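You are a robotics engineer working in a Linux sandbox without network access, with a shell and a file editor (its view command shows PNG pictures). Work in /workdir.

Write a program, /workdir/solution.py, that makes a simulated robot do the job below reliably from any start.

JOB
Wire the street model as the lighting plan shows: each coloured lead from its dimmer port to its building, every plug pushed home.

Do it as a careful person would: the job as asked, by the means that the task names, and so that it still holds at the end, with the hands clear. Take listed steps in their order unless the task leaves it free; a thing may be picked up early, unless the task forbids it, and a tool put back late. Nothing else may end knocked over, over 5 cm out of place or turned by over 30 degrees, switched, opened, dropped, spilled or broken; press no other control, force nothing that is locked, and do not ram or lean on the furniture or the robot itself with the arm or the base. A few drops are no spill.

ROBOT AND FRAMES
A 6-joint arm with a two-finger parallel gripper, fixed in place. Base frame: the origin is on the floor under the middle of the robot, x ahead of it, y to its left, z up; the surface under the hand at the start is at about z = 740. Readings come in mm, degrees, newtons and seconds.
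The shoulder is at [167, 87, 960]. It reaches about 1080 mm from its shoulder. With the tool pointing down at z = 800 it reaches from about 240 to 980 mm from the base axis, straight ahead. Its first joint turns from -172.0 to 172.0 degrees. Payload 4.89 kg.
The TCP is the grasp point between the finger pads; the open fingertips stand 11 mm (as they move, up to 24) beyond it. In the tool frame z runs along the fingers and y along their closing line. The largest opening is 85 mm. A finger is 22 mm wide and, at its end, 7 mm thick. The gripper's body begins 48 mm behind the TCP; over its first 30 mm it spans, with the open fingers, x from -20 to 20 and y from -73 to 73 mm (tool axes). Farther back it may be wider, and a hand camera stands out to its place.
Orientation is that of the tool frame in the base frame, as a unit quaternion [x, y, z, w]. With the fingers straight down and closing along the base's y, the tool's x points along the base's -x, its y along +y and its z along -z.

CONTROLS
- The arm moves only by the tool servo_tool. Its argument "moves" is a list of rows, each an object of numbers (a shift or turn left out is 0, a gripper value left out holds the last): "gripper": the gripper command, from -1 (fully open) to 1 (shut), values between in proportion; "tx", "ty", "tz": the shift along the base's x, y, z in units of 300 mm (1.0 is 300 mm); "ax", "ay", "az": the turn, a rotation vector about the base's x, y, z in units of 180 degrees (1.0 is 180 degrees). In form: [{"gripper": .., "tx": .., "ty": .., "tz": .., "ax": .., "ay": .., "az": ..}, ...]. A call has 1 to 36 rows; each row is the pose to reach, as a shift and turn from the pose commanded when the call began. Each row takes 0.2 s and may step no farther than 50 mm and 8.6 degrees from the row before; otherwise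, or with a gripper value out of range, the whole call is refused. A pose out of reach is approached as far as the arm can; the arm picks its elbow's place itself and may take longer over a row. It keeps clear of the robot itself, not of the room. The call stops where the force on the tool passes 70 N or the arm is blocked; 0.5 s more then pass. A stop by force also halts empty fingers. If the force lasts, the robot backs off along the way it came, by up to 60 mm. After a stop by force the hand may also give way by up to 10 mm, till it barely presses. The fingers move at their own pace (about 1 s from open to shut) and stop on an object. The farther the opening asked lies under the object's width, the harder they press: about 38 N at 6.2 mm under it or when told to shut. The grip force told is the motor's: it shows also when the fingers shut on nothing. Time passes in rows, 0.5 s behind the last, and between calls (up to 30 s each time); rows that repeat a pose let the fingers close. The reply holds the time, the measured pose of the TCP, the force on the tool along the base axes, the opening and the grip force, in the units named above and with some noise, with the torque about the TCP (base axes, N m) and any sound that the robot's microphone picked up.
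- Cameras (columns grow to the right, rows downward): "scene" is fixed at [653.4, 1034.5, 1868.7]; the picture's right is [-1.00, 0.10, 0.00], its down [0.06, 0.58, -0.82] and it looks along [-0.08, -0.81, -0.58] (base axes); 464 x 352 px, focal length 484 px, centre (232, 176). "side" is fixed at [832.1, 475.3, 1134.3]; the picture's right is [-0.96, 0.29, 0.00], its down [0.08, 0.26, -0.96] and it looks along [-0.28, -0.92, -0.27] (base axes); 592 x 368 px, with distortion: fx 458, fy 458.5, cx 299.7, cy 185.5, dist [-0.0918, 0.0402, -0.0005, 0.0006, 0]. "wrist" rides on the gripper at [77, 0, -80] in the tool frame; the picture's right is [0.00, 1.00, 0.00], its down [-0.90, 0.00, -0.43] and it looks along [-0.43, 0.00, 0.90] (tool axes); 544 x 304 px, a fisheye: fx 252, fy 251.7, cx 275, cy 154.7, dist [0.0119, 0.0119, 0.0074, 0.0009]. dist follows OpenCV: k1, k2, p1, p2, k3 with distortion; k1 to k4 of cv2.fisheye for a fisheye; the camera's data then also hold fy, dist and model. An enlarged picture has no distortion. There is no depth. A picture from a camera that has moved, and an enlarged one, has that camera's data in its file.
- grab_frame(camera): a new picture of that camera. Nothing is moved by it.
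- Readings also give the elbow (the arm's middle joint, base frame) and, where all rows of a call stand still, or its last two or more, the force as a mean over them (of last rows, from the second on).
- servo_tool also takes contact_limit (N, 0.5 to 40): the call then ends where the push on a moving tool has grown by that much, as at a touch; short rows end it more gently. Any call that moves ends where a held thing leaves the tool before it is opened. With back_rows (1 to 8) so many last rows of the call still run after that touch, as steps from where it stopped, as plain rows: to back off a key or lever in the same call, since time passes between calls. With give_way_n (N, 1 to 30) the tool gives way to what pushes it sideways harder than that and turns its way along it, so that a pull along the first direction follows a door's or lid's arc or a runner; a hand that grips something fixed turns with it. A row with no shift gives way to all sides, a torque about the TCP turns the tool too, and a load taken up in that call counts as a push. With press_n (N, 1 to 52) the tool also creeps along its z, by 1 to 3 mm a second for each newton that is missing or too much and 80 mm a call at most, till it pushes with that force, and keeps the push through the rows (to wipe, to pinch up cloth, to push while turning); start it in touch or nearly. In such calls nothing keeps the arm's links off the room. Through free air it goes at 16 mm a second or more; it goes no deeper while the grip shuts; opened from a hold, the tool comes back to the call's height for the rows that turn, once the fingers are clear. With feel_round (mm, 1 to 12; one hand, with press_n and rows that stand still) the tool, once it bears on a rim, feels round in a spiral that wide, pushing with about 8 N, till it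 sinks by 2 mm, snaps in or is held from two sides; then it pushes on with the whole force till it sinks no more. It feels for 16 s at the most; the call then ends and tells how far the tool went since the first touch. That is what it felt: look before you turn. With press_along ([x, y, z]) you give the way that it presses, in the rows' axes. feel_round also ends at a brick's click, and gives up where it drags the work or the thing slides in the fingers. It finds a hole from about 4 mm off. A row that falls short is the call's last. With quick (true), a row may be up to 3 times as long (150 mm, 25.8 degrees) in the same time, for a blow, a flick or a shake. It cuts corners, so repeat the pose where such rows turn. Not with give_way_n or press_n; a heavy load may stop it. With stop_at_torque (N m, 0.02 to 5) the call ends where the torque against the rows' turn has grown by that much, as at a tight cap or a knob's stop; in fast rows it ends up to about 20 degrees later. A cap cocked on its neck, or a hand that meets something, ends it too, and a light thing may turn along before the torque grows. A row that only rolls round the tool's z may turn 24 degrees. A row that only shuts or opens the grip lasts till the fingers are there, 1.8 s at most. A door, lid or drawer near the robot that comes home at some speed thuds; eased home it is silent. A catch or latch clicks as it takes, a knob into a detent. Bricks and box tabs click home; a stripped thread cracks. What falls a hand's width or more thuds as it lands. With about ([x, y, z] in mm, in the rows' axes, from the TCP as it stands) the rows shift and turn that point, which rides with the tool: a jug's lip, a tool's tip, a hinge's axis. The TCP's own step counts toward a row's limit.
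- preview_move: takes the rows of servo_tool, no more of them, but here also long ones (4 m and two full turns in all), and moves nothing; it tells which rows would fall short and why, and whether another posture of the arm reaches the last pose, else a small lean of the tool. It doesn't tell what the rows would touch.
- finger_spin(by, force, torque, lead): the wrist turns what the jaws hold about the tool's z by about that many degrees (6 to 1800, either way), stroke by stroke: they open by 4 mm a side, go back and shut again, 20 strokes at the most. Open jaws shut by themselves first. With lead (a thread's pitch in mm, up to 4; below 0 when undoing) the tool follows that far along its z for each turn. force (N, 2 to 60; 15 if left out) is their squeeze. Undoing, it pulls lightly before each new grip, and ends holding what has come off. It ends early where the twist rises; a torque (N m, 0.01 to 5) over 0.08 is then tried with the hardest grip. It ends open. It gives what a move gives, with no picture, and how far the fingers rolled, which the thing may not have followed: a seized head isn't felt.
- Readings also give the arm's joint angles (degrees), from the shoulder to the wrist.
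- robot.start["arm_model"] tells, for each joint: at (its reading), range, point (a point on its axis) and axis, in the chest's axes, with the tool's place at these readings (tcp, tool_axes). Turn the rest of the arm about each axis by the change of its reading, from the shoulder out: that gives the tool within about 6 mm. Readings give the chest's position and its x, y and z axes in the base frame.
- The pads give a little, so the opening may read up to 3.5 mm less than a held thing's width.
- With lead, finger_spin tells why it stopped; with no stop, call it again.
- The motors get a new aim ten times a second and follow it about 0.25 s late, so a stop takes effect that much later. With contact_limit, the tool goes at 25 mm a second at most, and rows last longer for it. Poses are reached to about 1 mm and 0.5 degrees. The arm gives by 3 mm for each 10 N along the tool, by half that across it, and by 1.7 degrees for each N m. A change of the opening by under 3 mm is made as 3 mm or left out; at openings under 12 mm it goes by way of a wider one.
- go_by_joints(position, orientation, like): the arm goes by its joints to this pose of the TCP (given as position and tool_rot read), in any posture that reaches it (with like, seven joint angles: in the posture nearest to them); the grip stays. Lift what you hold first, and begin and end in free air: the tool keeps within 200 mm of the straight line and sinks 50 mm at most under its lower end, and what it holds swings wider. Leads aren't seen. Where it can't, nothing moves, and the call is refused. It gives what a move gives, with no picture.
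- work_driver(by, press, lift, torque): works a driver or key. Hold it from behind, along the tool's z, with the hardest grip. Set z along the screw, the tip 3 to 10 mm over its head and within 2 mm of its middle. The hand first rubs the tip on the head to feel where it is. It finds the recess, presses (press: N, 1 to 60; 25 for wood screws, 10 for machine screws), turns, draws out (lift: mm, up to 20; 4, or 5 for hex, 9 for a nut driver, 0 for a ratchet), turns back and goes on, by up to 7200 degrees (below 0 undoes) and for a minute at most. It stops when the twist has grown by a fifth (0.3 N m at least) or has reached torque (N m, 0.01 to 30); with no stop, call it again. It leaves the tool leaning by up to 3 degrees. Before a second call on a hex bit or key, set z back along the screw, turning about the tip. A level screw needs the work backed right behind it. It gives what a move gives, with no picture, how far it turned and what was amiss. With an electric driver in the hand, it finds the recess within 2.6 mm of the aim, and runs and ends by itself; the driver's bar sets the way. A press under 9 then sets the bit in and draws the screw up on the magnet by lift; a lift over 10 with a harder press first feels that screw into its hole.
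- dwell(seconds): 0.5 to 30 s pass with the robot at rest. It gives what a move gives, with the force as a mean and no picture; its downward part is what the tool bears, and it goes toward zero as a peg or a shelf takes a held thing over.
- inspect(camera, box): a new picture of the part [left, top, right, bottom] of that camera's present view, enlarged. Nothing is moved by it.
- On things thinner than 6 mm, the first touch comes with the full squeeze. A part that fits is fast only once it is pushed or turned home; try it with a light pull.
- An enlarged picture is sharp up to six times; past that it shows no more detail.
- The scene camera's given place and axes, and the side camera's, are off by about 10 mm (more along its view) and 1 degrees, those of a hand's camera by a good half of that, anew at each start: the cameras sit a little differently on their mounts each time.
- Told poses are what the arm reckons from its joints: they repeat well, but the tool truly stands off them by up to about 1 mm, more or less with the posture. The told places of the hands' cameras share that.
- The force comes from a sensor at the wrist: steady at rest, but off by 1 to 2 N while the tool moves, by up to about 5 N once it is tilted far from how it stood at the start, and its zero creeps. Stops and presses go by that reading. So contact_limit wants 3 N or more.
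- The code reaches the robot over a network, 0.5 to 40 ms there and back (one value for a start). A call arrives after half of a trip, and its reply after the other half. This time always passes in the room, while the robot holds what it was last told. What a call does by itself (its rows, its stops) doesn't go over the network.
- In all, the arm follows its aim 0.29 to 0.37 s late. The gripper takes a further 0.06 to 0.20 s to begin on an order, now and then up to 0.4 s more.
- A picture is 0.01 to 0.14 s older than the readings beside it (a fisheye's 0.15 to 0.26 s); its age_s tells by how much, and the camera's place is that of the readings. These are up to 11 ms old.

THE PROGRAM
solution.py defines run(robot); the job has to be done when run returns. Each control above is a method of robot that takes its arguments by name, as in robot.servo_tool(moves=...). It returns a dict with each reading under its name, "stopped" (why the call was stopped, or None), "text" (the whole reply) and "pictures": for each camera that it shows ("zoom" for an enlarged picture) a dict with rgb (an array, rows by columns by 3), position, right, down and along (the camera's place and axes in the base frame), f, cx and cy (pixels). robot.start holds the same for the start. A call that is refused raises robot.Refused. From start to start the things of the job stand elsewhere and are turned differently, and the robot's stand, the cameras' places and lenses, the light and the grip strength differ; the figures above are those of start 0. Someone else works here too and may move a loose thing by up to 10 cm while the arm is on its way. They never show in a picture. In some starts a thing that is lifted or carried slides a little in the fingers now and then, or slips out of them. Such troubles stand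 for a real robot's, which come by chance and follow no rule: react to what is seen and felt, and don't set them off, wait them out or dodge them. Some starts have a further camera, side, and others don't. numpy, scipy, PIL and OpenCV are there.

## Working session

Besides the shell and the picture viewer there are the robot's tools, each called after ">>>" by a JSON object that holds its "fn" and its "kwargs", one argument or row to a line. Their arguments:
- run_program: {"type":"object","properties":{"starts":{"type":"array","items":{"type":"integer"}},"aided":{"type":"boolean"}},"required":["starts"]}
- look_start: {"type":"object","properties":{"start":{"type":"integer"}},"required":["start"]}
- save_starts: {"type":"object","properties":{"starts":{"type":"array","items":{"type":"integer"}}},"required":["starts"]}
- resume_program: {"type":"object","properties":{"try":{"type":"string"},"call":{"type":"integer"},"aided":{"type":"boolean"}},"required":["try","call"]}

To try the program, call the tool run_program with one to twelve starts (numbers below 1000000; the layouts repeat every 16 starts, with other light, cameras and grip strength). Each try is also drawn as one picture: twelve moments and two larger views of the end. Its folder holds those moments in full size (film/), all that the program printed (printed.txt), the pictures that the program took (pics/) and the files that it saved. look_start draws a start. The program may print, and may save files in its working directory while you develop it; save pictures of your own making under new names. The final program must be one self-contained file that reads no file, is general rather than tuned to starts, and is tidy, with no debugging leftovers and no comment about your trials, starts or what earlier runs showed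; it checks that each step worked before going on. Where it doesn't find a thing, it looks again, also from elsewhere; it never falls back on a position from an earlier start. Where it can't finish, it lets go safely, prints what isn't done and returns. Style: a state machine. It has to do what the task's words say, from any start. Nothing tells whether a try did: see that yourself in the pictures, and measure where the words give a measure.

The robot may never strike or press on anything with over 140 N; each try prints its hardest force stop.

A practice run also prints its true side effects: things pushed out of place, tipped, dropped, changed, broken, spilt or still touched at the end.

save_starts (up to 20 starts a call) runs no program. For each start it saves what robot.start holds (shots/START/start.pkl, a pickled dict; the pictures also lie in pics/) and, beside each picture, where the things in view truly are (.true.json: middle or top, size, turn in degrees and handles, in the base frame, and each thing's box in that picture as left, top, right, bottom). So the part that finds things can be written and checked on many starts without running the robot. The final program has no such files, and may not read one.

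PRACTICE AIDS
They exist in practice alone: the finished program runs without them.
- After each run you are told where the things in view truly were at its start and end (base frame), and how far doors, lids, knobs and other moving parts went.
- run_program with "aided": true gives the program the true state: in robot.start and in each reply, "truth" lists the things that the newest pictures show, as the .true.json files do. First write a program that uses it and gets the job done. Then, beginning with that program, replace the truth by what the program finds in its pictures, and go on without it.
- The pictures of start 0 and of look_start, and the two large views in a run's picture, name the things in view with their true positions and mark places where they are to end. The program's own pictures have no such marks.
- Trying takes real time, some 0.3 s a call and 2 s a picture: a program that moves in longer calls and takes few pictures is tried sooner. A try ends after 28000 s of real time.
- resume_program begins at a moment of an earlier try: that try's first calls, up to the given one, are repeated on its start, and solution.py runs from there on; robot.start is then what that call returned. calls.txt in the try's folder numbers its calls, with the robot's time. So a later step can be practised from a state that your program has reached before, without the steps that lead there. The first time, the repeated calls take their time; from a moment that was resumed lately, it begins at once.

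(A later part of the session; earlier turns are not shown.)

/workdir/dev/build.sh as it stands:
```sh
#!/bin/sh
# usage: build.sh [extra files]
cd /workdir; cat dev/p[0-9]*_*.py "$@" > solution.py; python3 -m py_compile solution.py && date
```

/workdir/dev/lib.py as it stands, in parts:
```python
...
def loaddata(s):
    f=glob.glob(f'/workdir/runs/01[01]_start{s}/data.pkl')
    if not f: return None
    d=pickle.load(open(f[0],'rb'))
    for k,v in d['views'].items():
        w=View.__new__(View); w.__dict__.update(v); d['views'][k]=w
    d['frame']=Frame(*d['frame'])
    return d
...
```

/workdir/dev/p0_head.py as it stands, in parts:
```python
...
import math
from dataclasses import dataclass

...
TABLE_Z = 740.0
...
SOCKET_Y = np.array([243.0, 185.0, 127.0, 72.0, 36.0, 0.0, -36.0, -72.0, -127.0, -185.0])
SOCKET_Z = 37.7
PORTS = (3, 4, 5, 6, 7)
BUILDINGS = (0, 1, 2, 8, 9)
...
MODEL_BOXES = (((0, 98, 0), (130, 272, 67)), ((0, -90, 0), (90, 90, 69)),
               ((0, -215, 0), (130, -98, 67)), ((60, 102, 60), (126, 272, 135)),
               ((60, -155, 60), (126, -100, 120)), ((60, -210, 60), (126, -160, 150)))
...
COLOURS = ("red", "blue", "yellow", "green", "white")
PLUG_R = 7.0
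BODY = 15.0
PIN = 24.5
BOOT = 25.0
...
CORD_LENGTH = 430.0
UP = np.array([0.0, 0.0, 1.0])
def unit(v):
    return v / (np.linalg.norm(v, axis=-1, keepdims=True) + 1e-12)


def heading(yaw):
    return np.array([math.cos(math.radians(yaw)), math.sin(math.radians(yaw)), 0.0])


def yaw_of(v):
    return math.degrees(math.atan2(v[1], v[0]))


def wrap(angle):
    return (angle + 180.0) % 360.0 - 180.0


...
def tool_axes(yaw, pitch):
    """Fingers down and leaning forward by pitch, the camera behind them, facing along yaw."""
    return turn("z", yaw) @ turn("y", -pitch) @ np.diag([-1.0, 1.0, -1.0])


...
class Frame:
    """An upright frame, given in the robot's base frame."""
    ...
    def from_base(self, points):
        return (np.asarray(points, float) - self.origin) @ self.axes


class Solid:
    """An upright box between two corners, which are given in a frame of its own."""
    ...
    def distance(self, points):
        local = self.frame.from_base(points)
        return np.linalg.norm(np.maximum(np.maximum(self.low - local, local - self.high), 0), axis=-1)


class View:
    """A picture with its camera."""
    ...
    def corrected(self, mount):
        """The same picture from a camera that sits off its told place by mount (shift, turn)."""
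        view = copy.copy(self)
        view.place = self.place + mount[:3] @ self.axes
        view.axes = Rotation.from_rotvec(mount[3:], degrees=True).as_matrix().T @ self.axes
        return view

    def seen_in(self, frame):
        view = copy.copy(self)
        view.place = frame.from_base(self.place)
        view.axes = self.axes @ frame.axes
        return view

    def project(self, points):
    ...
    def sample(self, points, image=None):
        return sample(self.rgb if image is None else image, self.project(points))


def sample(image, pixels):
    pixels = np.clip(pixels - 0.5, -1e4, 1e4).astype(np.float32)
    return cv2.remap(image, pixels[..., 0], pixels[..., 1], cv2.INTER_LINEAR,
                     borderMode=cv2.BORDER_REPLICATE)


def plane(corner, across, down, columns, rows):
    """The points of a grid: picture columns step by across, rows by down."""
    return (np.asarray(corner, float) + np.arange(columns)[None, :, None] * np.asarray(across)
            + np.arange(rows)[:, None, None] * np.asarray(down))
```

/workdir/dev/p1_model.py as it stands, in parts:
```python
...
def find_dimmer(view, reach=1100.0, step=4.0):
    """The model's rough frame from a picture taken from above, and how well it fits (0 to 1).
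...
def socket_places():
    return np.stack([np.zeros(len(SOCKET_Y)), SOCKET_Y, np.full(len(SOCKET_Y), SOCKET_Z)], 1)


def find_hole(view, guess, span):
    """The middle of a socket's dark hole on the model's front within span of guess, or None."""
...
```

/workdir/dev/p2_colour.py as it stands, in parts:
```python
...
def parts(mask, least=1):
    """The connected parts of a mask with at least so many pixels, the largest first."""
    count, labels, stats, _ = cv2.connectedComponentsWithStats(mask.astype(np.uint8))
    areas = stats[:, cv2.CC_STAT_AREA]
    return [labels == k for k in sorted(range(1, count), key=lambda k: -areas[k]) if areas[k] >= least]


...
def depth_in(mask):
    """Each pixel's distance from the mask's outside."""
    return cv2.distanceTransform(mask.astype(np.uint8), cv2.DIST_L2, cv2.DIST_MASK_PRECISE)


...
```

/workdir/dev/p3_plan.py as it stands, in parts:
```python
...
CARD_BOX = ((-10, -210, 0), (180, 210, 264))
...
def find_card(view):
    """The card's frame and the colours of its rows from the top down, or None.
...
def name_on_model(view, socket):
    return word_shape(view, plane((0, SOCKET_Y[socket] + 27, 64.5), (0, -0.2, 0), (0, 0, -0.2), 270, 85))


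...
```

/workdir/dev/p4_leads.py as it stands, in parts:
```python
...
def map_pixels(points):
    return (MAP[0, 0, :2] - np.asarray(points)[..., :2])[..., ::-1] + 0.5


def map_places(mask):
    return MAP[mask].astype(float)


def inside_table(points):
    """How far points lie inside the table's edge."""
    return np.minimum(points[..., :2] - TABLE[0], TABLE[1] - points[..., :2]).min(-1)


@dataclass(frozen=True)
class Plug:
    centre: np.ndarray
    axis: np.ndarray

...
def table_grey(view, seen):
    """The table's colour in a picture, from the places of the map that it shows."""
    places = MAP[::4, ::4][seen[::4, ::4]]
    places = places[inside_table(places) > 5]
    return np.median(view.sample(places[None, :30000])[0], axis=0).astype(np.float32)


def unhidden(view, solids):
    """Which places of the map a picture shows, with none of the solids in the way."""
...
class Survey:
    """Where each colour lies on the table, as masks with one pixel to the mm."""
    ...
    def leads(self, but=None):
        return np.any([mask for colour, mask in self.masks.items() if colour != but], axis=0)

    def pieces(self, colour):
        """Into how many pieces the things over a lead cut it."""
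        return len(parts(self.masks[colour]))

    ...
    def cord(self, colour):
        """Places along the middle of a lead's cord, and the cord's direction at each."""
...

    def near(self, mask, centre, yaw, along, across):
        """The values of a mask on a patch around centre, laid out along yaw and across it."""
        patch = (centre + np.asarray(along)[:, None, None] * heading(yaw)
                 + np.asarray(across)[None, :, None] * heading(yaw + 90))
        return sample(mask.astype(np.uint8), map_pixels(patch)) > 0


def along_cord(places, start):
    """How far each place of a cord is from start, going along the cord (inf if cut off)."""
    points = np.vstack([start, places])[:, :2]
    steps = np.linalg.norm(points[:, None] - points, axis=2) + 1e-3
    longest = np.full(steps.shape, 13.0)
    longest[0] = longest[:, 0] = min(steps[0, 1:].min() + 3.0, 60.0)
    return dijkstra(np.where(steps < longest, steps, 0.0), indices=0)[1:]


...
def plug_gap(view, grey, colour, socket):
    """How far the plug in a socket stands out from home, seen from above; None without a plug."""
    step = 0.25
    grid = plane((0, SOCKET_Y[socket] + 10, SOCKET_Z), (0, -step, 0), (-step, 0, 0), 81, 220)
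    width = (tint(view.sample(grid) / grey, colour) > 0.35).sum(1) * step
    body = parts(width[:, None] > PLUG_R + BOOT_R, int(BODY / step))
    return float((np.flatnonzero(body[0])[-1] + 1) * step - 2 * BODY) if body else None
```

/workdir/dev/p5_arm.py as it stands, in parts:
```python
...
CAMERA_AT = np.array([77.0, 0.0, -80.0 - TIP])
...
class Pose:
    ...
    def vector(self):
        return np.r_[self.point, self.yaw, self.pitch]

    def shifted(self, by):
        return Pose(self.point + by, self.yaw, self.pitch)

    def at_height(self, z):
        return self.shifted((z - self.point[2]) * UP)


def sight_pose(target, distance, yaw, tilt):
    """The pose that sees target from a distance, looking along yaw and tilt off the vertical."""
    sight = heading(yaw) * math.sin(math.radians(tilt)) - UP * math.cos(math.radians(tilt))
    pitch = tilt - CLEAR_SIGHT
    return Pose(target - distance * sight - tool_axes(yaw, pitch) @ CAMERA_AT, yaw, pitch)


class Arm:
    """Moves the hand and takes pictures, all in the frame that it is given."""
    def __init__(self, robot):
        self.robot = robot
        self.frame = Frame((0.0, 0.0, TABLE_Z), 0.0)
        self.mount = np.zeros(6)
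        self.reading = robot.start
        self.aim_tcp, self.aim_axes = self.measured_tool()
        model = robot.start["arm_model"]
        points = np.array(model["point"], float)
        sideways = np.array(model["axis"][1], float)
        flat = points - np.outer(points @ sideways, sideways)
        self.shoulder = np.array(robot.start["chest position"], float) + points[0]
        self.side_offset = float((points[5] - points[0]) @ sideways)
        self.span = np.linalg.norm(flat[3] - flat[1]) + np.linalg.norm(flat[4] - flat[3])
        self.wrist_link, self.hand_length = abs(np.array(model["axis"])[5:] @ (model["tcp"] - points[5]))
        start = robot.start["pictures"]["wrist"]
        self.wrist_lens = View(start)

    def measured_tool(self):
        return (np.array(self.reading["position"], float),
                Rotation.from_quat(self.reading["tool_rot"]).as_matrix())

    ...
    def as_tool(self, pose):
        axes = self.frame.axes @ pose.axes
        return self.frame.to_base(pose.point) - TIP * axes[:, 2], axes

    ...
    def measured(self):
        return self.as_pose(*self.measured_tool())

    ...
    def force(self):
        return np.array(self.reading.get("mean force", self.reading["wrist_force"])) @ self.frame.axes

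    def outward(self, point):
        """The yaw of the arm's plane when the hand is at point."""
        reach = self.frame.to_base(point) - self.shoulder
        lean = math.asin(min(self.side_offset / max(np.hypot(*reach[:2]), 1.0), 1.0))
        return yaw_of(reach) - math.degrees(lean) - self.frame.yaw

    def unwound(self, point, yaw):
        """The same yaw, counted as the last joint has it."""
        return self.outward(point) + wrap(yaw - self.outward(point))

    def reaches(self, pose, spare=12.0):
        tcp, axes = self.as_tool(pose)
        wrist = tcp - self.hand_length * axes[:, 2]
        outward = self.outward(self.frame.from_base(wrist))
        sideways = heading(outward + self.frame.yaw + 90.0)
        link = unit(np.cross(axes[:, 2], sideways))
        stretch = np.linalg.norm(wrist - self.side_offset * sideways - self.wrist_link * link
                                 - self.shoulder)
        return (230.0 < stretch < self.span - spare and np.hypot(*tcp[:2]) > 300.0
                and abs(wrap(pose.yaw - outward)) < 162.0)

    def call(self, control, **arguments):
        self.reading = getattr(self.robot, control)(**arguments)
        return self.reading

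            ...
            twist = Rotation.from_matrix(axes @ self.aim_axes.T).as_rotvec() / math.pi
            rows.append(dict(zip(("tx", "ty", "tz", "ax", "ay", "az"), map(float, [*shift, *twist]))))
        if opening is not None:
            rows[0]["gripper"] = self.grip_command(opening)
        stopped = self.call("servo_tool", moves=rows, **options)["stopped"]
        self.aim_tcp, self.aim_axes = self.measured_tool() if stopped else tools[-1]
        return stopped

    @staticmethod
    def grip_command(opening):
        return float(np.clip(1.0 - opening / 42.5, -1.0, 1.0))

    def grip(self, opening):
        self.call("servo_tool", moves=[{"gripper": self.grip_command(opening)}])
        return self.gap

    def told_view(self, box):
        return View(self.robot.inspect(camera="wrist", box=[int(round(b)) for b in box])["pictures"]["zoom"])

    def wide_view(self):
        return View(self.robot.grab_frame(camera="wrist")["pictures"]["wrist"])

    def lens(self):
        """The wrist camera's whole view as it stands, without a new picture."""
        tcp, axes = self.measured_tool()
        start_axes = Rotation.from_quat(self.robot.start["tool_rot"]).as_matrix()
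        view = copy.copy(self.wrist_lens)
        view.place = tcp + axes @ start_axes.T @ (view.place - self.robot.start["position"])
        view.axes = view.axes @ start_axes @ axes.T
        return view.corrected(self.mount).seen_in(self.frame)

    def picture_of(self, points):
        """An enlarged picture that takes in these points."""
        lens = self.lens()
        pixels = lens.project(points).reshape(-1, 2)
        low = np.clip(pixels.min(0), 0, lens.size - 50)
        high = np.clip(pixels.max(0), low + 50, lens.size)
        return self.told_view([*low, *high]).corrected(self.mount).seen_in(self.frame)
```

View /workdir/v/a.png

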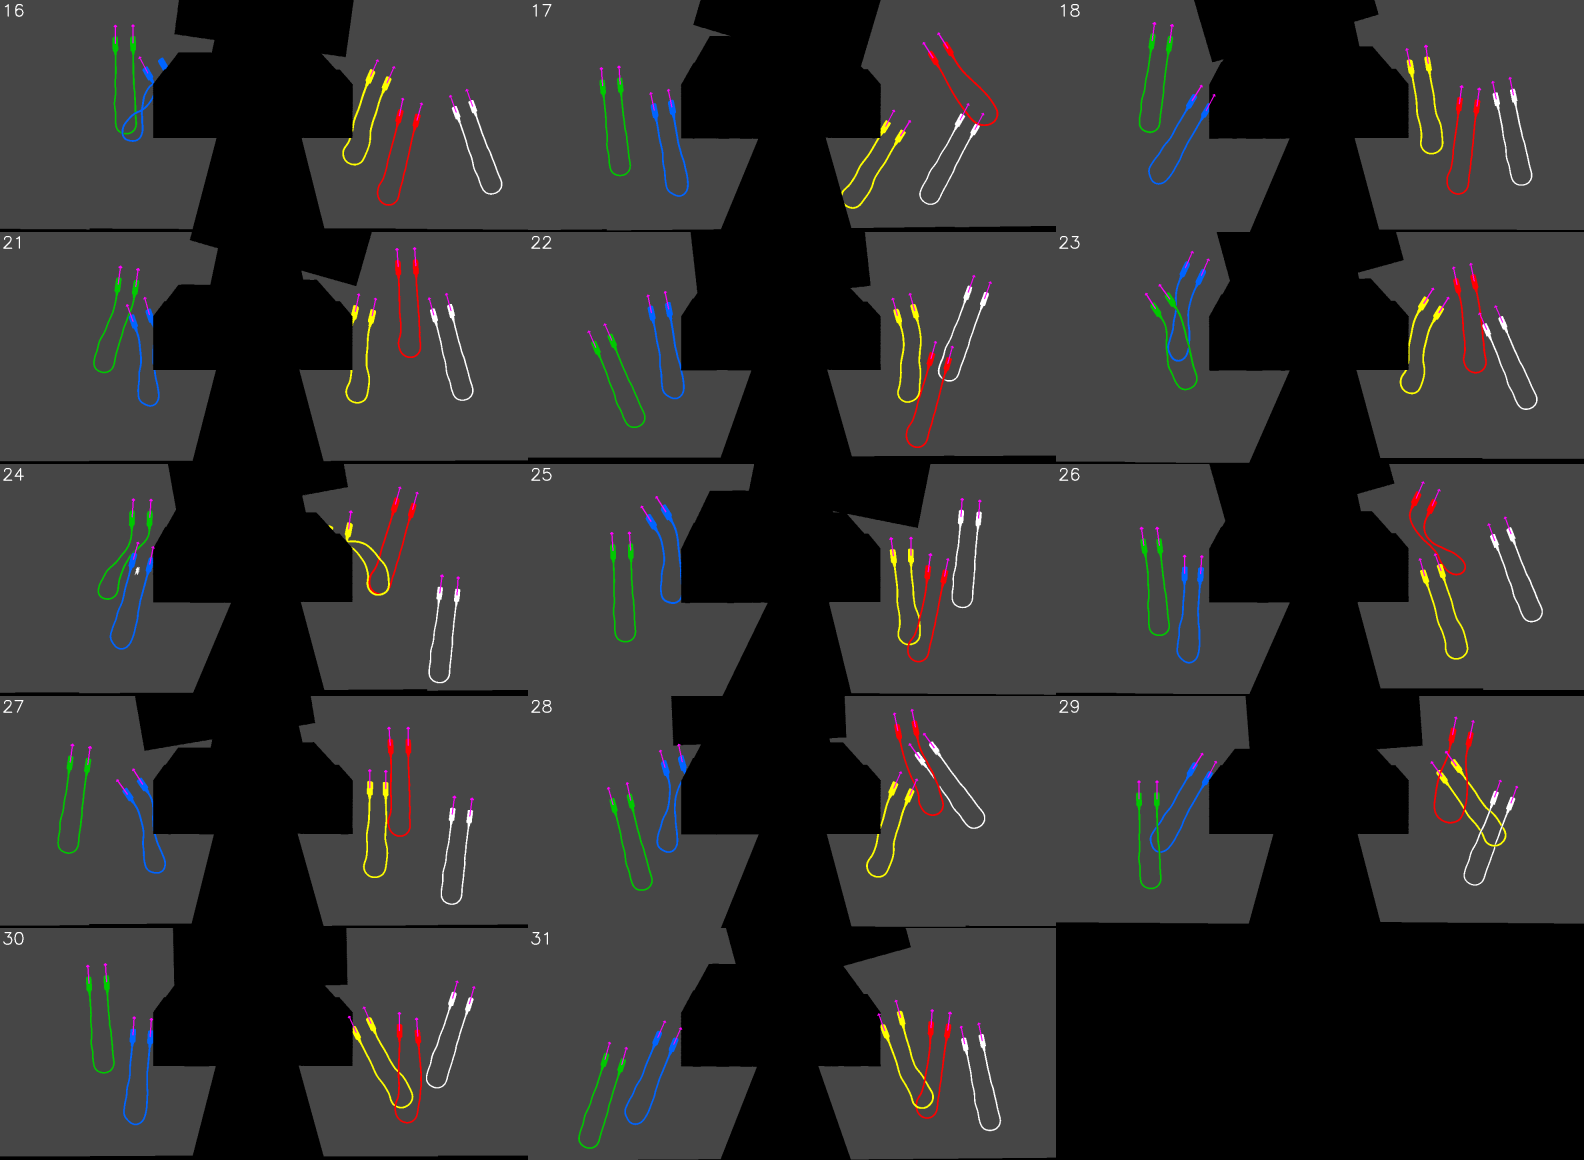

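```bash
cd /workdir; python3 - <<'E'
s=open('dev/p4_leads.py').read()
s=s.replace("return len(parts(self.masks[colour]))","return len(parts(self.masks[colour], 150))")
a=s.index("    def near(self"); b=s.index("def along_cord")
s=s[:a].rstrip()+'''


def patch(mask, centre, yaw, along, across):
    """The values of a mask round centre, at these distances along yaw and to both sides of it."""
    places = (centre + np.arange(-along, along + 1)[:, None, None] * heading(yaw)
              + np.r_[np.arange(*across), -np.arange(*across)][None, :, None] * heading(yaw + 90))
    return sample(mask.astype(np.uint8), map_pixels(places)) > 0


'''+s[b:]
open('dev/p4_leads.py','w').write(s)

s=open('dev/p5_arm.py').read()
s=s.replace('''

@dataclass(frozen=True)
class Pose:''','''GIVE_PER_N = 0.3


class Trouble(Exception):
    """A step didn't work."""


@dataclass(frozen=True)
class Pose:''')
s=s.replace('''        start = robot.start["pictures"]["wrist"]
        self.wrist_lens = View(start)
''','''        self.wrist_lens = View(robot.start["pictures"]["wrist"])
''')
s=s.replace('''np.array(self.reading.get("mean force", self.reading["wrist_force"])) @ self.frame.axes''','''np.array(self.reading["wrist_force"]) @ self.frame.axes''')
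s=s.replace('''and abs(wrap(pose.yaw - outward)) < 162.0)''','''and abs(wrap(pose.yaw - outward)) < 162.0 and abs(outward + self.frame.yaw) < 103.0)''')
a=s.index("    def call(self"); b=s.index("    @staticmethod")
s=s[:a]+'''    def path_through(self, poses, times):
        """The poses at these times (0 to 1) on the straight ways from each pose to the next."""
        knots, stamps = self.schedule(poses)
        rows = [np.interp(np.asarray(times) * stamps[-1], stamps, column) for column in knots.T]
        return [Pose(row[:3], row[3], row[4]) for row in np.transpose(rows)]

    def schedule(self, poses):
        """The poses as vectors, and the seconds after which each is reached at full speed."""
        knots = np.array([Pose(p.point, self.unwound(p.point, p.yaw), p.pitch).vector for p in poses])
        steps = np.diff(knots, axis=0)
        times = np.maximum(np.linalg.norm(steps[:, :3], axis=1) / 200.0,
                           np.hypot(steps[:, 3], steps[:, 4]) / 36.0)
        return knots, np.r_[0.0, np.cumsum(times + 1e-6)]

    def move(self, *poses, pace=1.0, opening=None, rest=1):
        """Goes smoothly through poses in free air."""
        poses = (self.pose, *poses)
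        duration = self.schedule(poses)[1][-1] / pace
        calls = math.ceil(duration / 5.4)
        count = math.ceil(duration / calls / 0.2)
        speeds = np.convolve(np.ones(count), np.ones(min(5, count)))
        for part in range(calls):
            path = self.path_through(poses, (part + np.cumsum(speeds) / speeds.sum()) / calls)
            stopped = self.follow(path + path[-1:] * (rest if part == calls - 1 else 0), opening)
            if stopped:
                raise Trouble(f"the arm was stopped: {stopped}")

    def move_exactly(self, pose):
        """Goes to pose, and then makes up for what the joints fell short."""
        self.move(pose, pace=0.5)
        self.follow([self.pose.shifted(pose.point - self.measured.point)] * 2)

    def feel(self, by, step, limit):
        """Shifts the hand in short steps. Returns whether it was stopped on the way."""
        count = math.ceil(np.linalg.norm(by) / step)
        return bool(self.follow([self.pose.shifted(by * (k + 1) / count) for k in range(count)],
                                contact_limit=limit))

    def ease_off(self, free_force):
        """Gives way until the hand feels no more force than it did in free air."""
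        for _ in range(4):
            load = self.force - free_force
            if np.linalg.norm(load) < 2.5:
                break
            self.follow([self.pose.shifted(GIVE_PER_N * load * (1.0, 0.5, 1.0))] * 2)
        self.aim_tcp, self.aim_axes = self.measured_tool()

    def rows(self, path):
        rows = []
        for tcp, axes in map(self.as_tool, path):
            shift = (tcp - self.aim_tcp) / 300.0
            twist = Rotation.from_matrix(axes @ self.aim_axes.T).as_rotvec() / math.pi
            rows.append(dict(zip(("tx", "ty", "tz", "ax", "ay", "az"), map(float, [*shift, *twist]))))
        return rows

    def follow(self, path, opening=None, **options):
        """One call of the servo. Returns why it ended early or fell short, or None."""
        rows = self.rows(path)
        if opening is not None:
            rows[0]["gripper"] = self.grip_command(opening)
        self.reading = self.robot.servo_tool(moves=rows, **options)
        stopped = self.reading["stopped"] or ("out of reach" if "out of reach" in self.reading["text"] else None)
        self.aim_tcp, self.aim_axes = self.measured_tool() if stopped else self.as_tool(path[-1])
        return stopped

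    def heard_snap(self):
        return "snap" in self.reading["text"] or "click" in self.reading["text"]

'''+s[b:]
s=s.replace('''        self.call("servo_tool", moves=[{"gripper": self.grip_command(opening)}])
''','''        self.reading = self.robot.servo_tool(moves=[{"gripper": self.grip_command(opening)}])
''')
open('dev/p5_arm.py','w').write(s)
E
cat > dev/p6_room.py <<'E'


# ---------------------------------------------------------------- room for the hand

OPENING = 25.0
FINGER_HALF_WIDTH = 11.0
FINGER_THICKNESS = 7.0
GRIP_BEHIND = 3.0


def hand_outline():
    """Points on the slightly open gripper and its camera, in tool axes from the fingertips."""
    half = OPENING / 2
    levels = np.array([(0, 11, half + 7), (37, 11, half + 14), (48, 20, half + 31), (92, 20, 66),
                       (112, 20, 66)])
    square = np.array([(u, v) for u in np.linspace(-1, 1, 5) for v in np.linspace(-1, 1, 9)
                       if max(abs(u), abs(v)) == 1])
    ring = np.array([heading(angle)[:2] for angle in range(0, 360, 24)])
    slices = [(square * [np.interp(h, levels[:, 0], levels[:, k]) for k in (1, 2)], h)
              for h in range(0, 113, 8)]
    slices += [(ring * (42 if h < 230 else 62), h) for h in range(95, 300, 15)]
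    slices += [(square * (24, 24) + CAMERA_AT[:2], -CAMERA_AT[2] + h) for h in (-14, 5, 24)]
    return np.vstack([np.c_[outline, np.full(len(outline), -h)] for outline, h in slices])


HAND = hand_outline()


@dataclass(frozen=True)
class Hold:
    """Where a plug sits in the hand (tool axes), and the pitch that makes it level."""
    offset: np.ndarray
    pitch: float

    @staticmethod
    def of(plug, pose):
        offset = (plug.centre - pose.point) @ pose.axes * (1.0, 0.0, 1.0)
        return Hold(offset, pose.pitch - math.degrees(math.asin(plug.axis[2])))

    def pose_for(self, centre, yaw=0.0):
        return Pose(centre - tool_axes(yaw, self.pitch) @ self.offset, yaw, self.pitch)

    def centre(self, pose):
        return pose.point + pose.axes @ self.offset


def plug_pose(plug, pitch):
    """The pose that takes a plug by its body, as deep in the fingers as the table allows."""
    grip = plug.centre - GRIP_BEHIND * plug.axis
    fingers = tool_axes(yaw_of(plug.axis), pitch)[:, 2]
    lowest = 1.2 + FINGER_HALF_WIDTH * abs(math.sin(math.radians(pitch)))
    depth = min((grip[2] - lowest) / -fingers[2], PLUG_R)
    return Pose(grip + depth * fingers, yaw_of(plug.axis), pitch)


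class Room:
    """What the hand has to keep clear of, and the poses and ways that do so."""

    def __init__(self, arm):
        self.arm = arm
        self.model = [Solid(*box) for box in MODEL_BOXES]
        self.card = Solid((135, -400, 0), (450, 400, 270))
        self.filled = {}

    @property
    def solids(self):
        plugs = [Solid((-BODY - BOOT, SOCKET_Y[k] - PLUG_R, SOCKET_Z - PLUG_R),
                       (0, SOCKET_Y[k] + PLUG_R, SOCKET_Z + PLUG_R)) for k in self.filled]
        return [*self.model, *plugs, self.card]

    def clearance(self, pose):
        """The hand's distance from the nearest thing; the loose card is given a wider berth."""
        points = pose.point + HAND @ pose.axes.T
        return min(solid.distance(points).min() - 15.0 * (solid is self.card) for solid in self.solids)

    def over(self, pose, height):
        """The pose raised to a height, and drawn in toward the robot as far as its reach needs."""
        raised = pose.at_height(max(height, pose.point[2]))
        inward = -heading(self.arm.outward(pose.point))
        return next(filter(self.arm.reaches, (raised.shifted(pull * inward) for pull in range(0, 300, 15))),
                    raised)

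    def passable(self, poses):
        least = min(10.0, self.clearance(poses[0]) - 1.0, self.clearance(poses[-1]) - 1.0)
        count = math.ceil(self.arm.schedule(poses)[1][-1] / 0.1)
        return all(self.arm.reaches(pose, 2.0) and self.clearance(pose) >= least
                   for pose in self.arm.path_through(poses, (np.arange(count) + 1) / count))

    def route(self, start, goal, lowest=75.0):
        """The poses of a clear way from start to goal, or None."""
        for height in (lowest, 190.0, 300.0):
            for first, second in ((height, height), (height, lowest), (lowest, height)):
                way = [self.over(start, first), self.over(goal, second), goal]
                if self.passable([start, *way]):
                    return way
        return None

    def go(self, goal, lowest=75.0, **options):
        way = self.route(self.arm.pose, goal, lowest)
        if way is None:
            raise Trouble("there is no clear way for the hand")
        self.arm.move(*way, **options)

    def close_sights(self, point, yaw):
        """Two poses that see a point from nearby, from either side of yaw if they can; or None."""
        options = [(abs(turned) + tilt, sight_pose(point, distance, yaw + turned, tilt))
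                   for turned in (-35, 35, 0, -70, 70) for tilt, distance in ((22, 200), (36, 230))]
        options = [(cost, pose) for cost, pose in options
                   if self.arm.reaches(pose) and self.clearance(pose) > 10.0]

        def baseline(pair):
            first, second = (pose.point + pose.axes @ CAMERA_AT for _, pose in pair)
            return abs((first - second) @ heading(yaw + 90))

        pairs = [pair for pair in itertools.combinations(options, 2) if baseline(pair) > 35.0]
        if not pairs:
            return None
        best = max(pairs, key=lambda pair: min(baseline(pair), 80.0) - 0.2 * (pair[0][0] + pair[1][0]))
        return [pose for _, pose in best]

    def can_take(self, pose, margin):
        """Whether the hand can come down to a pose on the table."""
        return (self.arm.reaches(pose, 8.0 + margin) and self.arm.reaches(pose.at_height(35.0))
                and self.clearance(pose) > margin and self.passable([pose, self.over(pose, 190.0)]))

    def plug_grasp(self, survey, colour, plug, margin):
        """The pose that takes a plug, or None if the fingers or the hand have no room there."""
        yaw, grip = yaw_of(plug.axis), plug.centre - GRIP_BEHIND * plug.axis
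        outer = OPENING / 2 + FINGER_THICKNESS + 2
        if (patch(survey.leads(but=colour), grip, yaw, FINGER_HALF_WIDTH + 1, (0, outer)).sum() > 8
                or patch(survey.masks[colour], grip, yaw, FINGER_HALF_WIDTH, (13, outer)).sum() > 25):
            return None
        tilt = math.degrees(math.asin(plug.axis[2]))
        poses = [plug_pose(plug, lean + max(tilt, -lean)) for lean in (5.0, 0.0, 14.0)]
        return next((pose for pose in poses if self.can_take(pose, margin)), None)

    def cord_grasp(self, survey, colour, places, directions, margin):
        """The index of the first place where the cord can be pinched and the pose for it, or None."""
        others, outer = survey.leads(but=colour), OPENING / 2 + FINGER_THICKNESS + 2
        for k, (place, direction) in enumerate(zip(places, directions)):
            yaw = yaw_of(direction)
            if (inside_table(place) < 20.0
                    or patch(others, place, yaw, FINGER_HALF_WIDTH + 2, (0, outer)).any()
                    or patch(survey.masks[colour], place, yaw, FINGER_HALF_WIDTH, (8, outer)).any()):
                continue
            for facing in sorted((yaw, yaw + 180.0), key=lambda y: abs(wrap(y - self.arm.outward(place)))):
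                pose = Pose(place * (1, 1, 0), facing, 0.0)
                if self.can_take(pose, margin) and self.close_sights(pose.point, facing):
                    return k, pose
        return None

    def parking_spots(self, survey, colour, socket, near):
        """Places for a loose plug within a cord's length of a socket, the best one first."""
        spots = plane((-85, -450, 0), (0, 10, 0), (10, 0, 0), 96, 5).reshape(-1, 3)
        spots = spots[(spots[:, 1] - SOCKET_Y.mean()) * (near[1] - SOCKET_Y.mean()) > 0]
        from_model = np.min([solid.distance(spots) for solid in self.model], axis=0)
        from_leads = sample(depth_in(~survey.leads(but=colour)), map_pixels(spots)[None])[0]
        cost = (np.maximum(abs(spots[:, 1] - SOCKET_Y[socket]) - 330.0, 0)
                + 1.5 * np.maximum(40.0 - from_leads, 0) + np.maximum(100.0 - from_model, 0)
                + 0.3 * (-55.0 - spots[:, 0]).clip(0) + 0.1 * np.linalg.norm(spots - near, axis=1))
        return spots[np.argsort(cost)]
E
cat > dev/p7_job.py <<'E'


# ---------------------------------------------------------------- the job

# Places on the table to search, as (x, y, half of the side).
ZONES = {"right": (50.0, -400.0, 270.0), "left": (50.0, 430.0, 270.0), "front": (-60.0, 20.0, 270.0)}
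# Where to measure the sockets from, as (y, yaw, tilt).
SOCKET_SIGHTS = ((0, 0, 50), (0, 35, 50), (185, 0, 50), (185, -30, 30), (0, 0, 25), (0, -35, 50),
                 (-155, 0, 50), (-155, 30, 30))
FORWARD = heading(0.0)
TAUT = 400.0
MOST_SETBACKS = 10


class Job:
    """The state machine: each state is a method that returns the next one, or None at the end."""

    def __init__(self, robot):
        self.arm = Arm(robot)
        self.room = Room(self.arm)
        self.names = {}
        self.wiring = {}
        self.setbacks = Counter()
        self.zones = list(ZONES.values())
        self.survey = None
        self.colour = None
        self.plug = None
        self.other_end = None
        self.pinch = None
        self.parked = None
        self.hold = None
        self.socket = None

    def run(self):
        state = self.find_model
        while state:
            try:
                state = state()
            except (Trouble, self.arm.robot.Refused) as trouble:
                print(f"{state.__name__}: {trouble}")
                self.setbacks[self.colour] += 1
                state = self.recover if state != self.recover else self.finish

    def empty_sockets(self, colour):
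        return [socket for socket in self.wiring[colour] if socket not in self.room.filled]

    def wanted(self):
        """The leads to go on with: one that is plugged in at one end only, or else all the rest."""
        left = [c for c in self.wiring if self.empty_sockets(c) and self.setbacks[c] < MOST_SETBACKS]
        return [c for c in left if len(self.empty_sockets(c)) == 1] or left

    # ---- learning the scene

    def find_model(self):
        arm = self.arm
        arm.frame, arm.mount = Frame((0.0, 0.0, TABLE_Z), 0.0), np.zeros(6)
        ahead = float(np.clip(yaw_of(arm.pose.point), -50.0, 50.0))
        others = sorted((-60.0, -20.0, 20.0, 60.0), key=lambda azimuth: abs(azimuth - ahead))
        for azimuth in [ahead, *others][self.setbacks[None]:]:
            arm.move(self.room.over(arm.pose, 320.0),
                     Pose(540.0 * heading(azimuth) + 480.0 * UP, azimuth, 0.0), opening=85.0, rest=2)
            frame, score = find_dimmer(arm.wide_view())
            if score > 0.62:
                arm.frame = frame
                return self.measure_model
        return self.finish

    def measure_model(self):
        """Finds the sockets from several sides, which also tells how the camera sits."""
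        arm, sightings, views = self.arm, [], []
        for y, yaw, tilt in SOCKET_SIGHTS:
            pose = sight_pose(np.array([0.0, y, SOCKET_Z]), 220.0, yaw, tilt)
            arm.move(*([] if views else [pose.at_height(400.0)]), pose, rest=3)
            views.append(arm.told_view((125, 4, 425, 304)))
            view = arm.placed(views[-1])
            holes = [find_hole(view, place, 15.0 if len(views) < 3 else 7.0) for place in socket_places()]
            sightings += [(views[-1], k, view.project(hole)) for k, hole in enumerate(holes) if hole is not None]
            if len(sightings) < 2 * len(views):
                raise Trouble("the sockets aren't where the dimmer seemed to be")
            arm.frame, arm.mount, misfit = fit_model(sightings, arm.frame)
        if misfit > 1.5 or len({k for _, k, _ in sightings}) < len(SOCKET_Y):
            raise Trouble("the sockets don't fit the model")
        square_on = {y: view for (y, yaw, tilt), view in zip(SOCKET_SIGHTS, views) if (yaw, tilt) == (0, 50)}
        for socket in BUILDINGS:
            nearest = min(square_on, key=lambda y: abs(y - SOCKET_Y[socket]))
            self.names[socket] = name_on_model(arm.placed(square_on[nearest]), socket)
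        return self.read_plan

    def read_plan(self):
        for y, half_width, yaw in ((0, 370, 0), (120, 300, 0), (-120, 300, 0), (0, 420, 20), (0, 420, -20)):
            self.room.go(sight_pose(np.array([310.0, y, 160.0]), 520.0, yaw, 56.0), rest=2)
            found = read_plan(self.arm.picture_of(
                [(290, y + side, z) for side in (-half_width, half_width) for z in (0, 280)]), self.names)
            if found:
                card, self.wiring = found
                self.room.card = Solid(*CARD_BOX, card)
                return self.choose
        raise Trouble("the plan can't be read")

    # ---- looking at the leads

    def look_at_zone(self, zone, yaw):
        x, y, half = zone
        target = np.array([x, y, 0.0])
        poses = (sight_pose(target, max(2 * half, 420.0), yaw, tilt) for tilt in range(15, 60, 5))
        pose = next((p for p in poses if self.arm.reaches(p) and self.room.clearance(p) > 15.0), None)
        if pose is None:
            return None
        self.room.go(pose, lowest=120.0, opening=OPENING, rest=2)
        square = np.array([(a, b, 0.0) for a in (-1, 1) for b in (-1, 1)])
        tiles = target + (square[:, None] + 1.1 * square) * half / 2 if half > 200 else [target + square * half]
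        return Survey([self.arm.picture_of(tile) for tile in tiles], self.room.solids)

    def look_closely(self, point, yaw):
        sights = self.room.close_sights(point, yaw)
        if sights is None:
            raise Trouble("the hand can't get near enough to look")
        views = []
        for pose in sorted(sights, key=lambda p: abs(wrap(p.yaw - self.arm.pose.yaw))):
            self.room.go(pose, opening=OPENING, rest=3)
            views.append(self.arm.picture_of([point + 65.0 * heading(a) for a in range(0, 360, 45)]))
        return views, Survey(views, self.room.solids)

    def choose(self):
        """Looks for the next plug to take, or else for a cord by which to move one."""
        wanted = self.wanted()
        if not wanted:
            return self.verify
        first = [] if self.parked is None else [(-40.0, self.parked[1], 190.0)]
        self.parked = None
        for yaw in (0.0, 30.0, -30.0):
            for zone in first + self.zones:
                self.survey = self.look_at_zone(zone, yaw)
                state = self.survey and self.plan_step(wanted, partial=zone in first)
                if state:
                    self.zones.sort(key=lambda z: abs(z[1] - zone[1]))
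                    return state
        print(f"no way to take the {' or '.join(wanted)} lead")
        self.setbacks.update({colour: MOST_SETBACKS for colour in wanted})
        return self.choose

    def plan_step(self, wanted, partial):
        """Takes the uppermost leads first, and among them those nearest to the dimmer."""
        survey, steps = self.survey, []
        for colour in (c for c in wanted if survey.pieces(c)):
            plugs = survey.plugs(colour)
            grasps = [(self.room.plug_grasp(survey, colour, plug, 9.0), plug) for plug in plugs]
            grasps = [(pose, plug) for pose, plug in grasps
                      if pose and self.room.close_sights(plug.centre, pose.yaw)]
            rank = (survey.pieces(colour) > 1, abs(map_places(survey.masks[colour])[:, 1].mean()))
            if grasps and self.setbacks[colour] % 3 < 2:
                plug = max(grasps, key=lambda g: min(self.room.clearance(g[0]), 25.0)
                           - 0.01 * abs(g[1].centre[1]))[1]
                steps.append(((0, *rank), self.pick, colour, plugs, plug))
            elif plugs or not partial:
                steps.append(((1, *rank), self.shift, colour, plugs, None))
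        for _, state, colour, plugs, plug in sorted(steps, key=lambda step: step[0]):
            self.pinch = None if plug else self.choose_pinch(colour, plugs)
            if plug or self.pinch:
                self.colour, self.plug, self.socket = colour, plug, self.empty_sockets(colour)[0]
                self.other_end = next((p for p in plugs if p is not plug), plug)
                return state
        return None

    def choose_pinch(self, colour, plugs):
        """A pose on the cord, how much cord lies between it and a loose plug, and toward where."""
        places, directions = self.survey.cord(colour)
        if not len(places):
            return None
        both_loose = len(self.empty_sockets(colour)) == 2
        best = CORD_LENGTH / 2 if both_loose else 80.0
        lengths = np.min([np.full(len(places), np.inf)]
                         + [along_cord(places, p.centre - BOOT * p.axis) for p in plugs], axis=0)
        from_dimmer = np.linalg.norm(places, axis=1)
        cost = np.where(np.isfinite(lengths), abs(lengths - best), 300.0 - 0.3 * from_dimmer)
        order = [k for k in np.argsort(cost)[::4] if lengths[k] > 25.0]
        found = self.room.cord_grasp(self.survey, colour, places[order], directions[order], 8.0)
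        if found is None:
            return None
        k, pose = order[found[0]], found[1]
        toward = np.mean([p.centre for p in plugs], axis=0) - places[k] if plugs else places[k]
        return pose, lengths[k] if np.isfinite(lengths[k]) else best, yaw_of(toward)

    # ---- moving a lead by its cord

    def shift(self):
        """Pinches the cord and lays the plug down where the hand can take it."""
        arm, room, colour = self.arm, self.room, self.colour
        rough, length, toward = self.pinch
        self.setbacks[colour] += 1
        _, close = self.look_closely(rough.point, rough.yaw)
        places, directions = close.cord(colour)
        distances = np.linalg.norm(places - rough.point, axis=1)
        order = [k for k in np.argsort(distances)[::3] if distances[k] < 35.0]
        found = room.cord_grasp(close, colour, places[order], directions[order], 4.0)
        if found is None:
            raise Trouble(f"the {colour} cord can't be pinched where it was seen")
        pose = found[1]
        room.go(pose.at_height(25.0))
        free_force = arm.force
        if arm.feel(-20.0 * UP, 4.0, 6.0) or not arm.feel(-9.0 * UP, 0.7, 4.0):
            raise Trouble("the fingertips didn't find the table beside the cord")
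        arm.ease_off(free_force)
        if not 1.0 < arm.grip(0.0) < 6.0:
            raise Trouble(f"the {colour} cord isn't between the fingers")

        anchor = self.wiring[colour][0]
        spot = room.parking_spots(self.survey, colour, anchor, pose.point)[0]
        lie = yaw_of(spot - np.array([-130.0, SOCKET_Y[anchor], 0.0]))
        hanging = length + BOOT
        end = Pose(spot - hanging * heading(lie) + 40.0 * UP, pose.yaw + wrap(lie - toward), 0.0)
        if not arm.reaches(end):
            end = Pose(end.point, pose.yaw, 0.0)
        height = max(0.9 * hanging, 60.0)
        arm.move(room.over(pose, height), pace=0.5)
        room.go(Pose(spot + height * UP, end.yaw, 0.0), pace=0.5)
        way = [end.shifted(0.45 * hanging * heading(lie)).at_height(max(0.7 * height, 45.0)), end]
        if not room.passable([arm.pose, *way]):
            way = way[:1]
        arm.move(*way, pace=0.4)
        arm.grip(OPENING)
        self.parked = spot
        return self.choose

    # ---- plugging in

    def pick(self):
        arm, room, colour, rough = self.arm, self.room, self.colour, self.plug
        views, close = self.look_closely(rough.centre, yaw_of(rough.axis))
        near = [p for p in close.plugs(colour) if np.linalg.norm(p.centre - rough.centre) < 25.0]
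        plug = near and fit_plug(views, close.greys, colour, near[0])
        pose = plug and room.plug_grasp(close, colour, plug, 4.0)
        if not pose:
            raise Trouble(f"the {colour} plug can't be taken where it was seen")
        room.go(pose.shifted(20.0 * UP))
        arm.move_exactly(pose.shifted(20.0 * UP))
        if arm.feel(-20.0 * UP, 3.0, 6.0) and arm.measured.point[2] > pose.point[2] + 1.5:
            raise Trouble(f"the fingers met something over the {colour} plug")
        arm.grip(0.0)
        self.hold = Hold.of(plug, arm.measured)
        self.check_held()
        arm.move(room.over(arm.pose, 75.0), pace=0.5)
        self.check_held()
        return self.tow if len(self.empty_sockets(colour)) == 2 else self.carry

    def holds_plug(self):
        return self.hold is not None and abs(self.arm.gap - 2 * PLUG_R) < 1.8

    def check_held(self):
        if not self.holds_plug():
            raise Trouble(f"the {self.colour} plug isn't between the fingers")

    def tow(self):
        """Draws the lead's other plug to a clear place from which its cord reaches the port."""
        arm, room, trailing = self.arm, self.room, self.other_end.centre * (1, 1, 0)
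        spots = room.parking_spots(self.survey, self.colour, self.socket, trailing)
        self.parked = spots[0]
        if np.linalg.norm(spots[0] - trailing) > 40.0:
            for spot, height in itertools.product(spots[:40:4], (260.0, 320.0, 360.0)):
                lag = math.sqrt(TAUT ** 2 - height ** 2)
                pose = Pose(spot + lag * unit(spot - trailing) + height * UP, 0.0, self.hold.pitch)
                if arm.reaches(pose) and room.route(arm.pose, pose):
                    room.go(pose, pace=0.5)
                    self.parked = spot
                    break
        self.check_held()
        return self.carry

    def at_socket(self, distance):
        """The pose that has the held plug's middle at a distance in front of its socket."""
        return self.hold.pose_for(socket_places()[self.socket] - distance * FORWARD)

    def carry(self):
        """Comes to the socket from well in front, so that the cord stays off the other plugs."""
        arm, room = self.arm, self.room
        outside = self.at_socket(140.0).at_height(130.0)
        aside = Pose(np.r_[outside.point[0], arm.pose.point[1], 130.0], arm.pose.yaw, outside.pitch)
        if arm.pose.point[2] < 200.0 and arm.reaches(aside):
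            room.go(aside, pace=0.6)
        room.go(outside, pace=0.6)
        arm.move(self.at_socket(60.0).at_height(85.0), self.at_socket(PIN + 12.0), pace=0.5)
        self.check_held()
        return self.plug_in

    def plug_in(self):
        arm = self.arm
        arm.move_exactly(self.at_socket(PIN + 5.0))
        free_force = arm.force
        arm.feel((PIN + 5.0 - BODY + 7.0) * FORWARD, 1.5, 24.0)
        home = arm.heard_snap()
        if not home:
            arm.follow([arm.pose] * 3, press_n=40.0, feel_round=5.0,
                       press_along=list(map(float, arm.frame.axes @ FORWARD)))
            home = arm.heard_snap()
        arm.ease_off(free_force)
        if not home:
            arm.move(self.at_socket(PIN + 15.0), pace=0.2)
            raise Trouble(f"the {self.colour} plug didn't go home")
        arm.grip(OPENING)
        self.hold = None
        self.room.filled[self.socket] = self.colour
        arm.move(arm.pose.at_height(110.0), pace=0.6)
        return self.check_plug

    def gaps(self, sockets):
        """How far the plugs in these sockets stand out, seen from above (None for no plug)."""
        y = SOCKET_Y[list(sockets)]
        self.room.go(sight_pose(np.array([-30.0, y.mean(), SOCKET_Z]), 290.0, 0.0, 5.0), rest=3)
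        view = self.arm.picture_of([(x, side, SOCKET_Z) for x in (-110, 10) for side in (y.min() - 40, y.max() + 40)])
        grey = table_grey(view, unhidden(view, self.room.solids))
        return {k: plug_gap(view, grey, self.room.filled[k], k) for k in sockets}

    def check_plug(self):
        return self.mend(self.gaps([self.socket])) or self.choose

    def verify(self):
        for group in (BUILDINGS[:3], PORTS, BUILDINGS[3:]):
            sockets = [k for k in group if k in self.room.filled]
            state = sockets and self.mend(self.gaps(sockets))
            if state:
                return state
        return self.finish

    def mend(self, gaps):
        """The state that deals with the first plug that isn't home, or None."""
        for socket, gap in gaps.items():
            colour = self.room.filled[socket]
            if (gap is None or gap > 3.0) and self.setbacks[colour] < MOST_SETBACKS:
                print(f"the {colour} plug isn't home")
                self.setbacks[colour] += 1
                self.colour, self.socket = self.room.filled.pop(socket), socket
                if gap is None:
                    return self.choose
                self.plug = Plug(socket_places()[socket] - (BODY + gap) * FORWARD, FORWARD)
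                return self.press_home
        return None

    def press_home(self):
        raise Trouble("todo")

    # ---- ending

    def recover(self):
        """Lays down whatever is held and lifts the hand, ready for another attempt."""
        arm, room = self.arm, self.room
        if not self.wiring:
            return self.find_model if self.setbacks[None] < 4 else self.finish
        if self.holds_plug() and arm.pose.point[2] > 15.0:
            anchor = self.wiring[self.colour][0]
            spot = room.parking_spots(self.survey, self.colour, anchor, arm.pose.point)[0]
            room.go(self.hold.pose_for(spot + (PLUG_R + 5.0) * UP), pace=0.5)
            self.parked = spot
        self.hold = None
        arm.grip(OPENING)
        arm.move(room.over(arm.pose, 120.0), pace=0.5)
        return self.choose

    def finish(self):
        if not self.wiring:
            print("not done: the model or its plan wasn't found, so nothing is wired")
        for colour in self.wiring:
            if self.empty_sockets(colour):
                print(f"not done: {len(self.empty_sockets(colour))} of the {colour} lead's plugs aren't in")
        return None


def run(robot):
    Job(robot).run()
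E
python3 - <<'E'
s=open('/workdir/dev/p0_head.py').read()
s=s.replace("from dataclasses import dataclass","from collections import Counter\nfrom dataclasses import dataclass")
open('/workdir/dev/p0_head.py','w').write(s)
s=open('/workdir/dev/p5_arm.py').read()
s=s.replace('''    def wide_view(self):''','''    def placed(self, view):
        """A view as the robot told it, brought to where the camera truly was."""
        return view.corrected(self.mount).seen_in(self.frame)

    def wide_view(self):''')
s=s.replace("        return view.corrected(self.mount).seen_in(self.frame)\n\n    def picture_of","        return self.placed(view)\n\n    def picture_of")
s=s.replace("return self.told_view([*low, *high]).corrected(self.mount).seen_in(self.frame)","return self.placed(self.told_view([*low, *high]))")
open('/workdir/dev/p5_arm.py','w').write(s)
E
cat > dev/t_debug.py <<'E'


# ---- development logging
import pickle, time, traceback
np.set_printoptions(precision=1, suppress=True, linewidth=200)
_log = open('log.txt', 'w', buffering=1)
_print = print
def print(*a): _print(*a); log('PRINT', *a)
def log(*a): _print(*a, file=_log)
def _wrap(cls, name, after=None, before=None):
    f = getattr(cls, name)
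    def g(self, *a, **k):
        if before: before(self, *a, **k)
        r = f(self, *a, **k)
        if after: after(self, r, *a, **k)
        return r
    g.__name__ = name
    setattr(cls, name, g)
J = []
_n = [0]
def truth_plugs(reply, colour):
    F = J[0].arm.frame
    return [(F.from_base(t['centre']).round(0).tolist(), round(wrap(t['yaw'] + 90 - F.yaw)), t.get('tilt')) for t in reply.get('truth') or [] if t['name'] == f'{colour} plug']
class Spy:
    def __init__(s, r): s.r = r; s.start = r.start; s.Refused = r.Refused; s.last = {}; s.calls = 0; s.pic = 0
    def __getattr__(s, n):
        f = getattr(s.r, n)
        def g(**k):
            r = f(**k); s.calls += 1
            if r.get('pictures'): s.last = r
            if n == 'servo_tool':
                odd = [l for l in r['text'].split('\n') if l.split(':')[0] not in ('t', 'position', 'tool_rot', 'wrist_force', 'wrist_torque', 'finger_gap', 'grasp_force', 'joint angles', 'elbow', 'chest position', 'chest axes') and not l.startswith(('joints allow', 'wrist_force', 'mean'))]
                if odd or r['stopped'] or len(k) > 1:
                    a = J[0].arm; keep = a.reading; a.reading = r
                    log(f'    #{s.calls}', {q: v for q, v in k.items() if q not in ('moves', 'press_along')}, a.measured.point, 'F', a.force, 'gap', a.gap, odd)
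                    a.reading = keep
            return r
        return g
def _state(name):
    def before(self): log(f"{name} #{self.arm.robot.calls} t={self.arm.reading['t']:.0f}", self.colour, self.socket, 'at', self.arm.pose.vector.round(0), 'gap', self.arm.gap)
    _wrap(Job, name, before=before)
for _s in 'find_model read_plan choose shift pick tow carry plug_in verify recover finish press_home'.split(): _state(_s)
def _save(tag, **d):
    _n[0] += 1
    pickle.dump(d, open(f'd{_n[0]:03d}_{tag}.pkl', 'wb')); return _n[0]
def _pack(v):
    d = dict(v.__dict__); d['rgb'] = cv2.imencode('.png', d['rgb'])[1]; return d
def _room(job): return dict(frame=(job.arm.frame.origin, job.arm.frame.yaw), card=(job.room.card.frame.origin, job.room.card.frame.yaw), filled=dict(job.room.filled), colour=job.colour)
def _survey(self, r, views, solids):
    job = J[0]
    n = _save('survey', views=[_pack(v) for v in views], **_room(job))
    log(f'  survey d{n}', len(views), {c: [(p.centre[:2].round().tolist(), round(yaw_of(p.axis))) for p in self.plugs(c)] for c in job.wanted() if self.pieces(c)})
_wrap(Survey, '__init__', _survey)
_fit = fit_plug
def fit_plug(views, greys, colour, guess):
    p = _fit(views, greys, colour, guess)
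    log('  fit', p and (p.centre, round(yaw_of(p.axis), 1), round(math.degrees(math.asin(p.axis[2])), 1)), 'truth', truth_plugs(J[0].arm.robot.last, colour))
    return p
_fm = fit_model
_last = []
def fit_model(s, f):
    r = _fm(s, f); _last[:] = [len(s), r[0].origin, r[0].yaw, r[1], r[2]]; return r
_wrap(Job, 'measure_model', lambda self, r: log('  model', *_last))
_wrap(Job, 'gaps', lambda self, r, s: log('  gaps', r, truth_plugs(self.arm.robot.last, self.colour)))
_wrap(Job, 'tow', lambda self, r: log('  towed', self.other_end.centre, '->', self.parked, 'hand', self.arm.pose.point))
_wrap(Job, 'shift', lambda self, r: log('  shifted', self.pinch[0].vector, self.pinch[1:], '->', self.parked, 'hand', self.arm.pose.vector))
def _inhand(self, *a):
    v = self.arm.placed(self.arm.told_view((205, 164, 345, 304)))
    m = self.arm.measured
    n = _save('hand', view=_pack(v), pose=m.vector, hold=(self.hold.offset, self.hold.pitch), socket=self.socket, **_room(self))
    log(f'  inhand d{n}', self.hold.offset, round(self.hold.pitch, 1), 'centre', self.hold.centre(m), 'truth', truth_plugs(self.arm.robot.last, self.colour))
_wrap(Job, 'pick', lambda self, r: _inhand(self))
_wrap(Job, 'carry', lambda self, r: _inhand(self))
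_wrap(Arm, 'ease_off', lambda self, r, f: log('    eased', self.force - f, J[0].hold and J[0].hold.centre(self.measured)))
def run(robot):
    job = Job(Spy(robot)); J.append(job)
    try: job.run()
    except Exception:
        log(traceback.format_exc()); _print('CRASH', traceback.format_exc()[-300:])
    _print('filled', len(job.room.filled), dict(job.setbacks), 'cpu', round(time.process_time()))
E
cat > dev/x_plan.py <<'E'
import sys; sys.path.insert(0,'dev'); from lib import *
import time
class Fake:
    Refused=KeyError
    def __init__(s): s.start=pickle.load(open('shots/0/start.pkl','rb'))
for s in map(int,sys.argv[1:]):
    d=loaddata(s); V=d['views']; t=time.time()
    job=Job(Fake()); job.arm.frame=d['frame']; room=job.room
    room.card=Solid(*CARD_BOX,find_card(V['plan'])[0])
    job.wiring={c:(3+k,b) for k,(c,b) in enumerate(zip(COLOURS,(1,8,0,9,2)))}
    job.survey=S=Survey([V[k] for k in V if k[:4] in('left','righ')],room.solids)
    line=''
    for c in COLOURS:
        t=time.time(); st=job.plan_step([c],False)
        line+=f' {c}:{st and st.__name__}'
        if st==job.shift: line+=f'{job.pinch[0].vector[[0,1,3]].round()} {job.pinch[1]:.0f}'
        if time.time()-t>1: line+=f'({time.time()-t:.0f}s)'
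    print(s,line)
E
python3 dev/x_plan.py 16 17 18 21 22 23 24 25 26 27 28 29 30 31
```

```text
16  red:pick blue:shift[-10. 317. 299.] 155 yellow:pick green:pick white:pick
17  red:pick blue:shift[-150.  281.   96.] 211 yellow:shift[-147. -125.  343.] 179 green:shift[-98. 429.  93.] 215 white:pick
18  red:pick blue:shift[-114.  417.   50.] 211 yellow:pick green:shift[ 10. 432.  77.] 215 white:pick
21  red:pick blue:shift[-91. 275. 300.] 215 yellow:shift[ -85. -225. -106.] 215 green:pick white:pick
22  red:pick blue:shift[-76. 291.  96.] 211 yellow:pick green:pick white:pick
23  red:pick blue:shift[ 19. 354. 277.] 205 yellow:pick green:shift[-49. 323. 298.] 215 white:pick
24  red:pick blue:shift[-121.  364.   71.] 212 yellow:None green:shift[  3. 395.  83.] 215 white:pick
25  red:pick blue:None yellow:pick green:shift[-104.  414.   96.] 215 white:pick
26  red:pick blue:shift[-150.  343.   53.] 197 yellow:shift[-145. -349.  -72.] 213 green:pick white:pick
27  red:pick blue:shift[-99. 259. 297.] 209 yellow:shift[-113. -275.  -92.] 213 green:pick white:pick
28  red:pick blue:shift[-50. 305. 103.] 211 yellow:shift[-108. -201.   62.] 215 green:pick white:pick
29  red:pick blue:shift[-36. 376. 320.] 173 yellow:shift[  24. -386.   41.] 117 green:pick white:pick
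30  red:pick blue:shift[-150.  324.   83.] 209 yellow:shift[-104. -357.  302.] 213 green:pick white:pick
31  red:pick blue:pick yellow:shift[ -72. -294.   24.] 144 green:pick white:pick
```

```bash
cd /workdir; dev/build.sh dev/t_debug.py
```

```text
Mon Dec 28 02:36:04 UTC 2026
```

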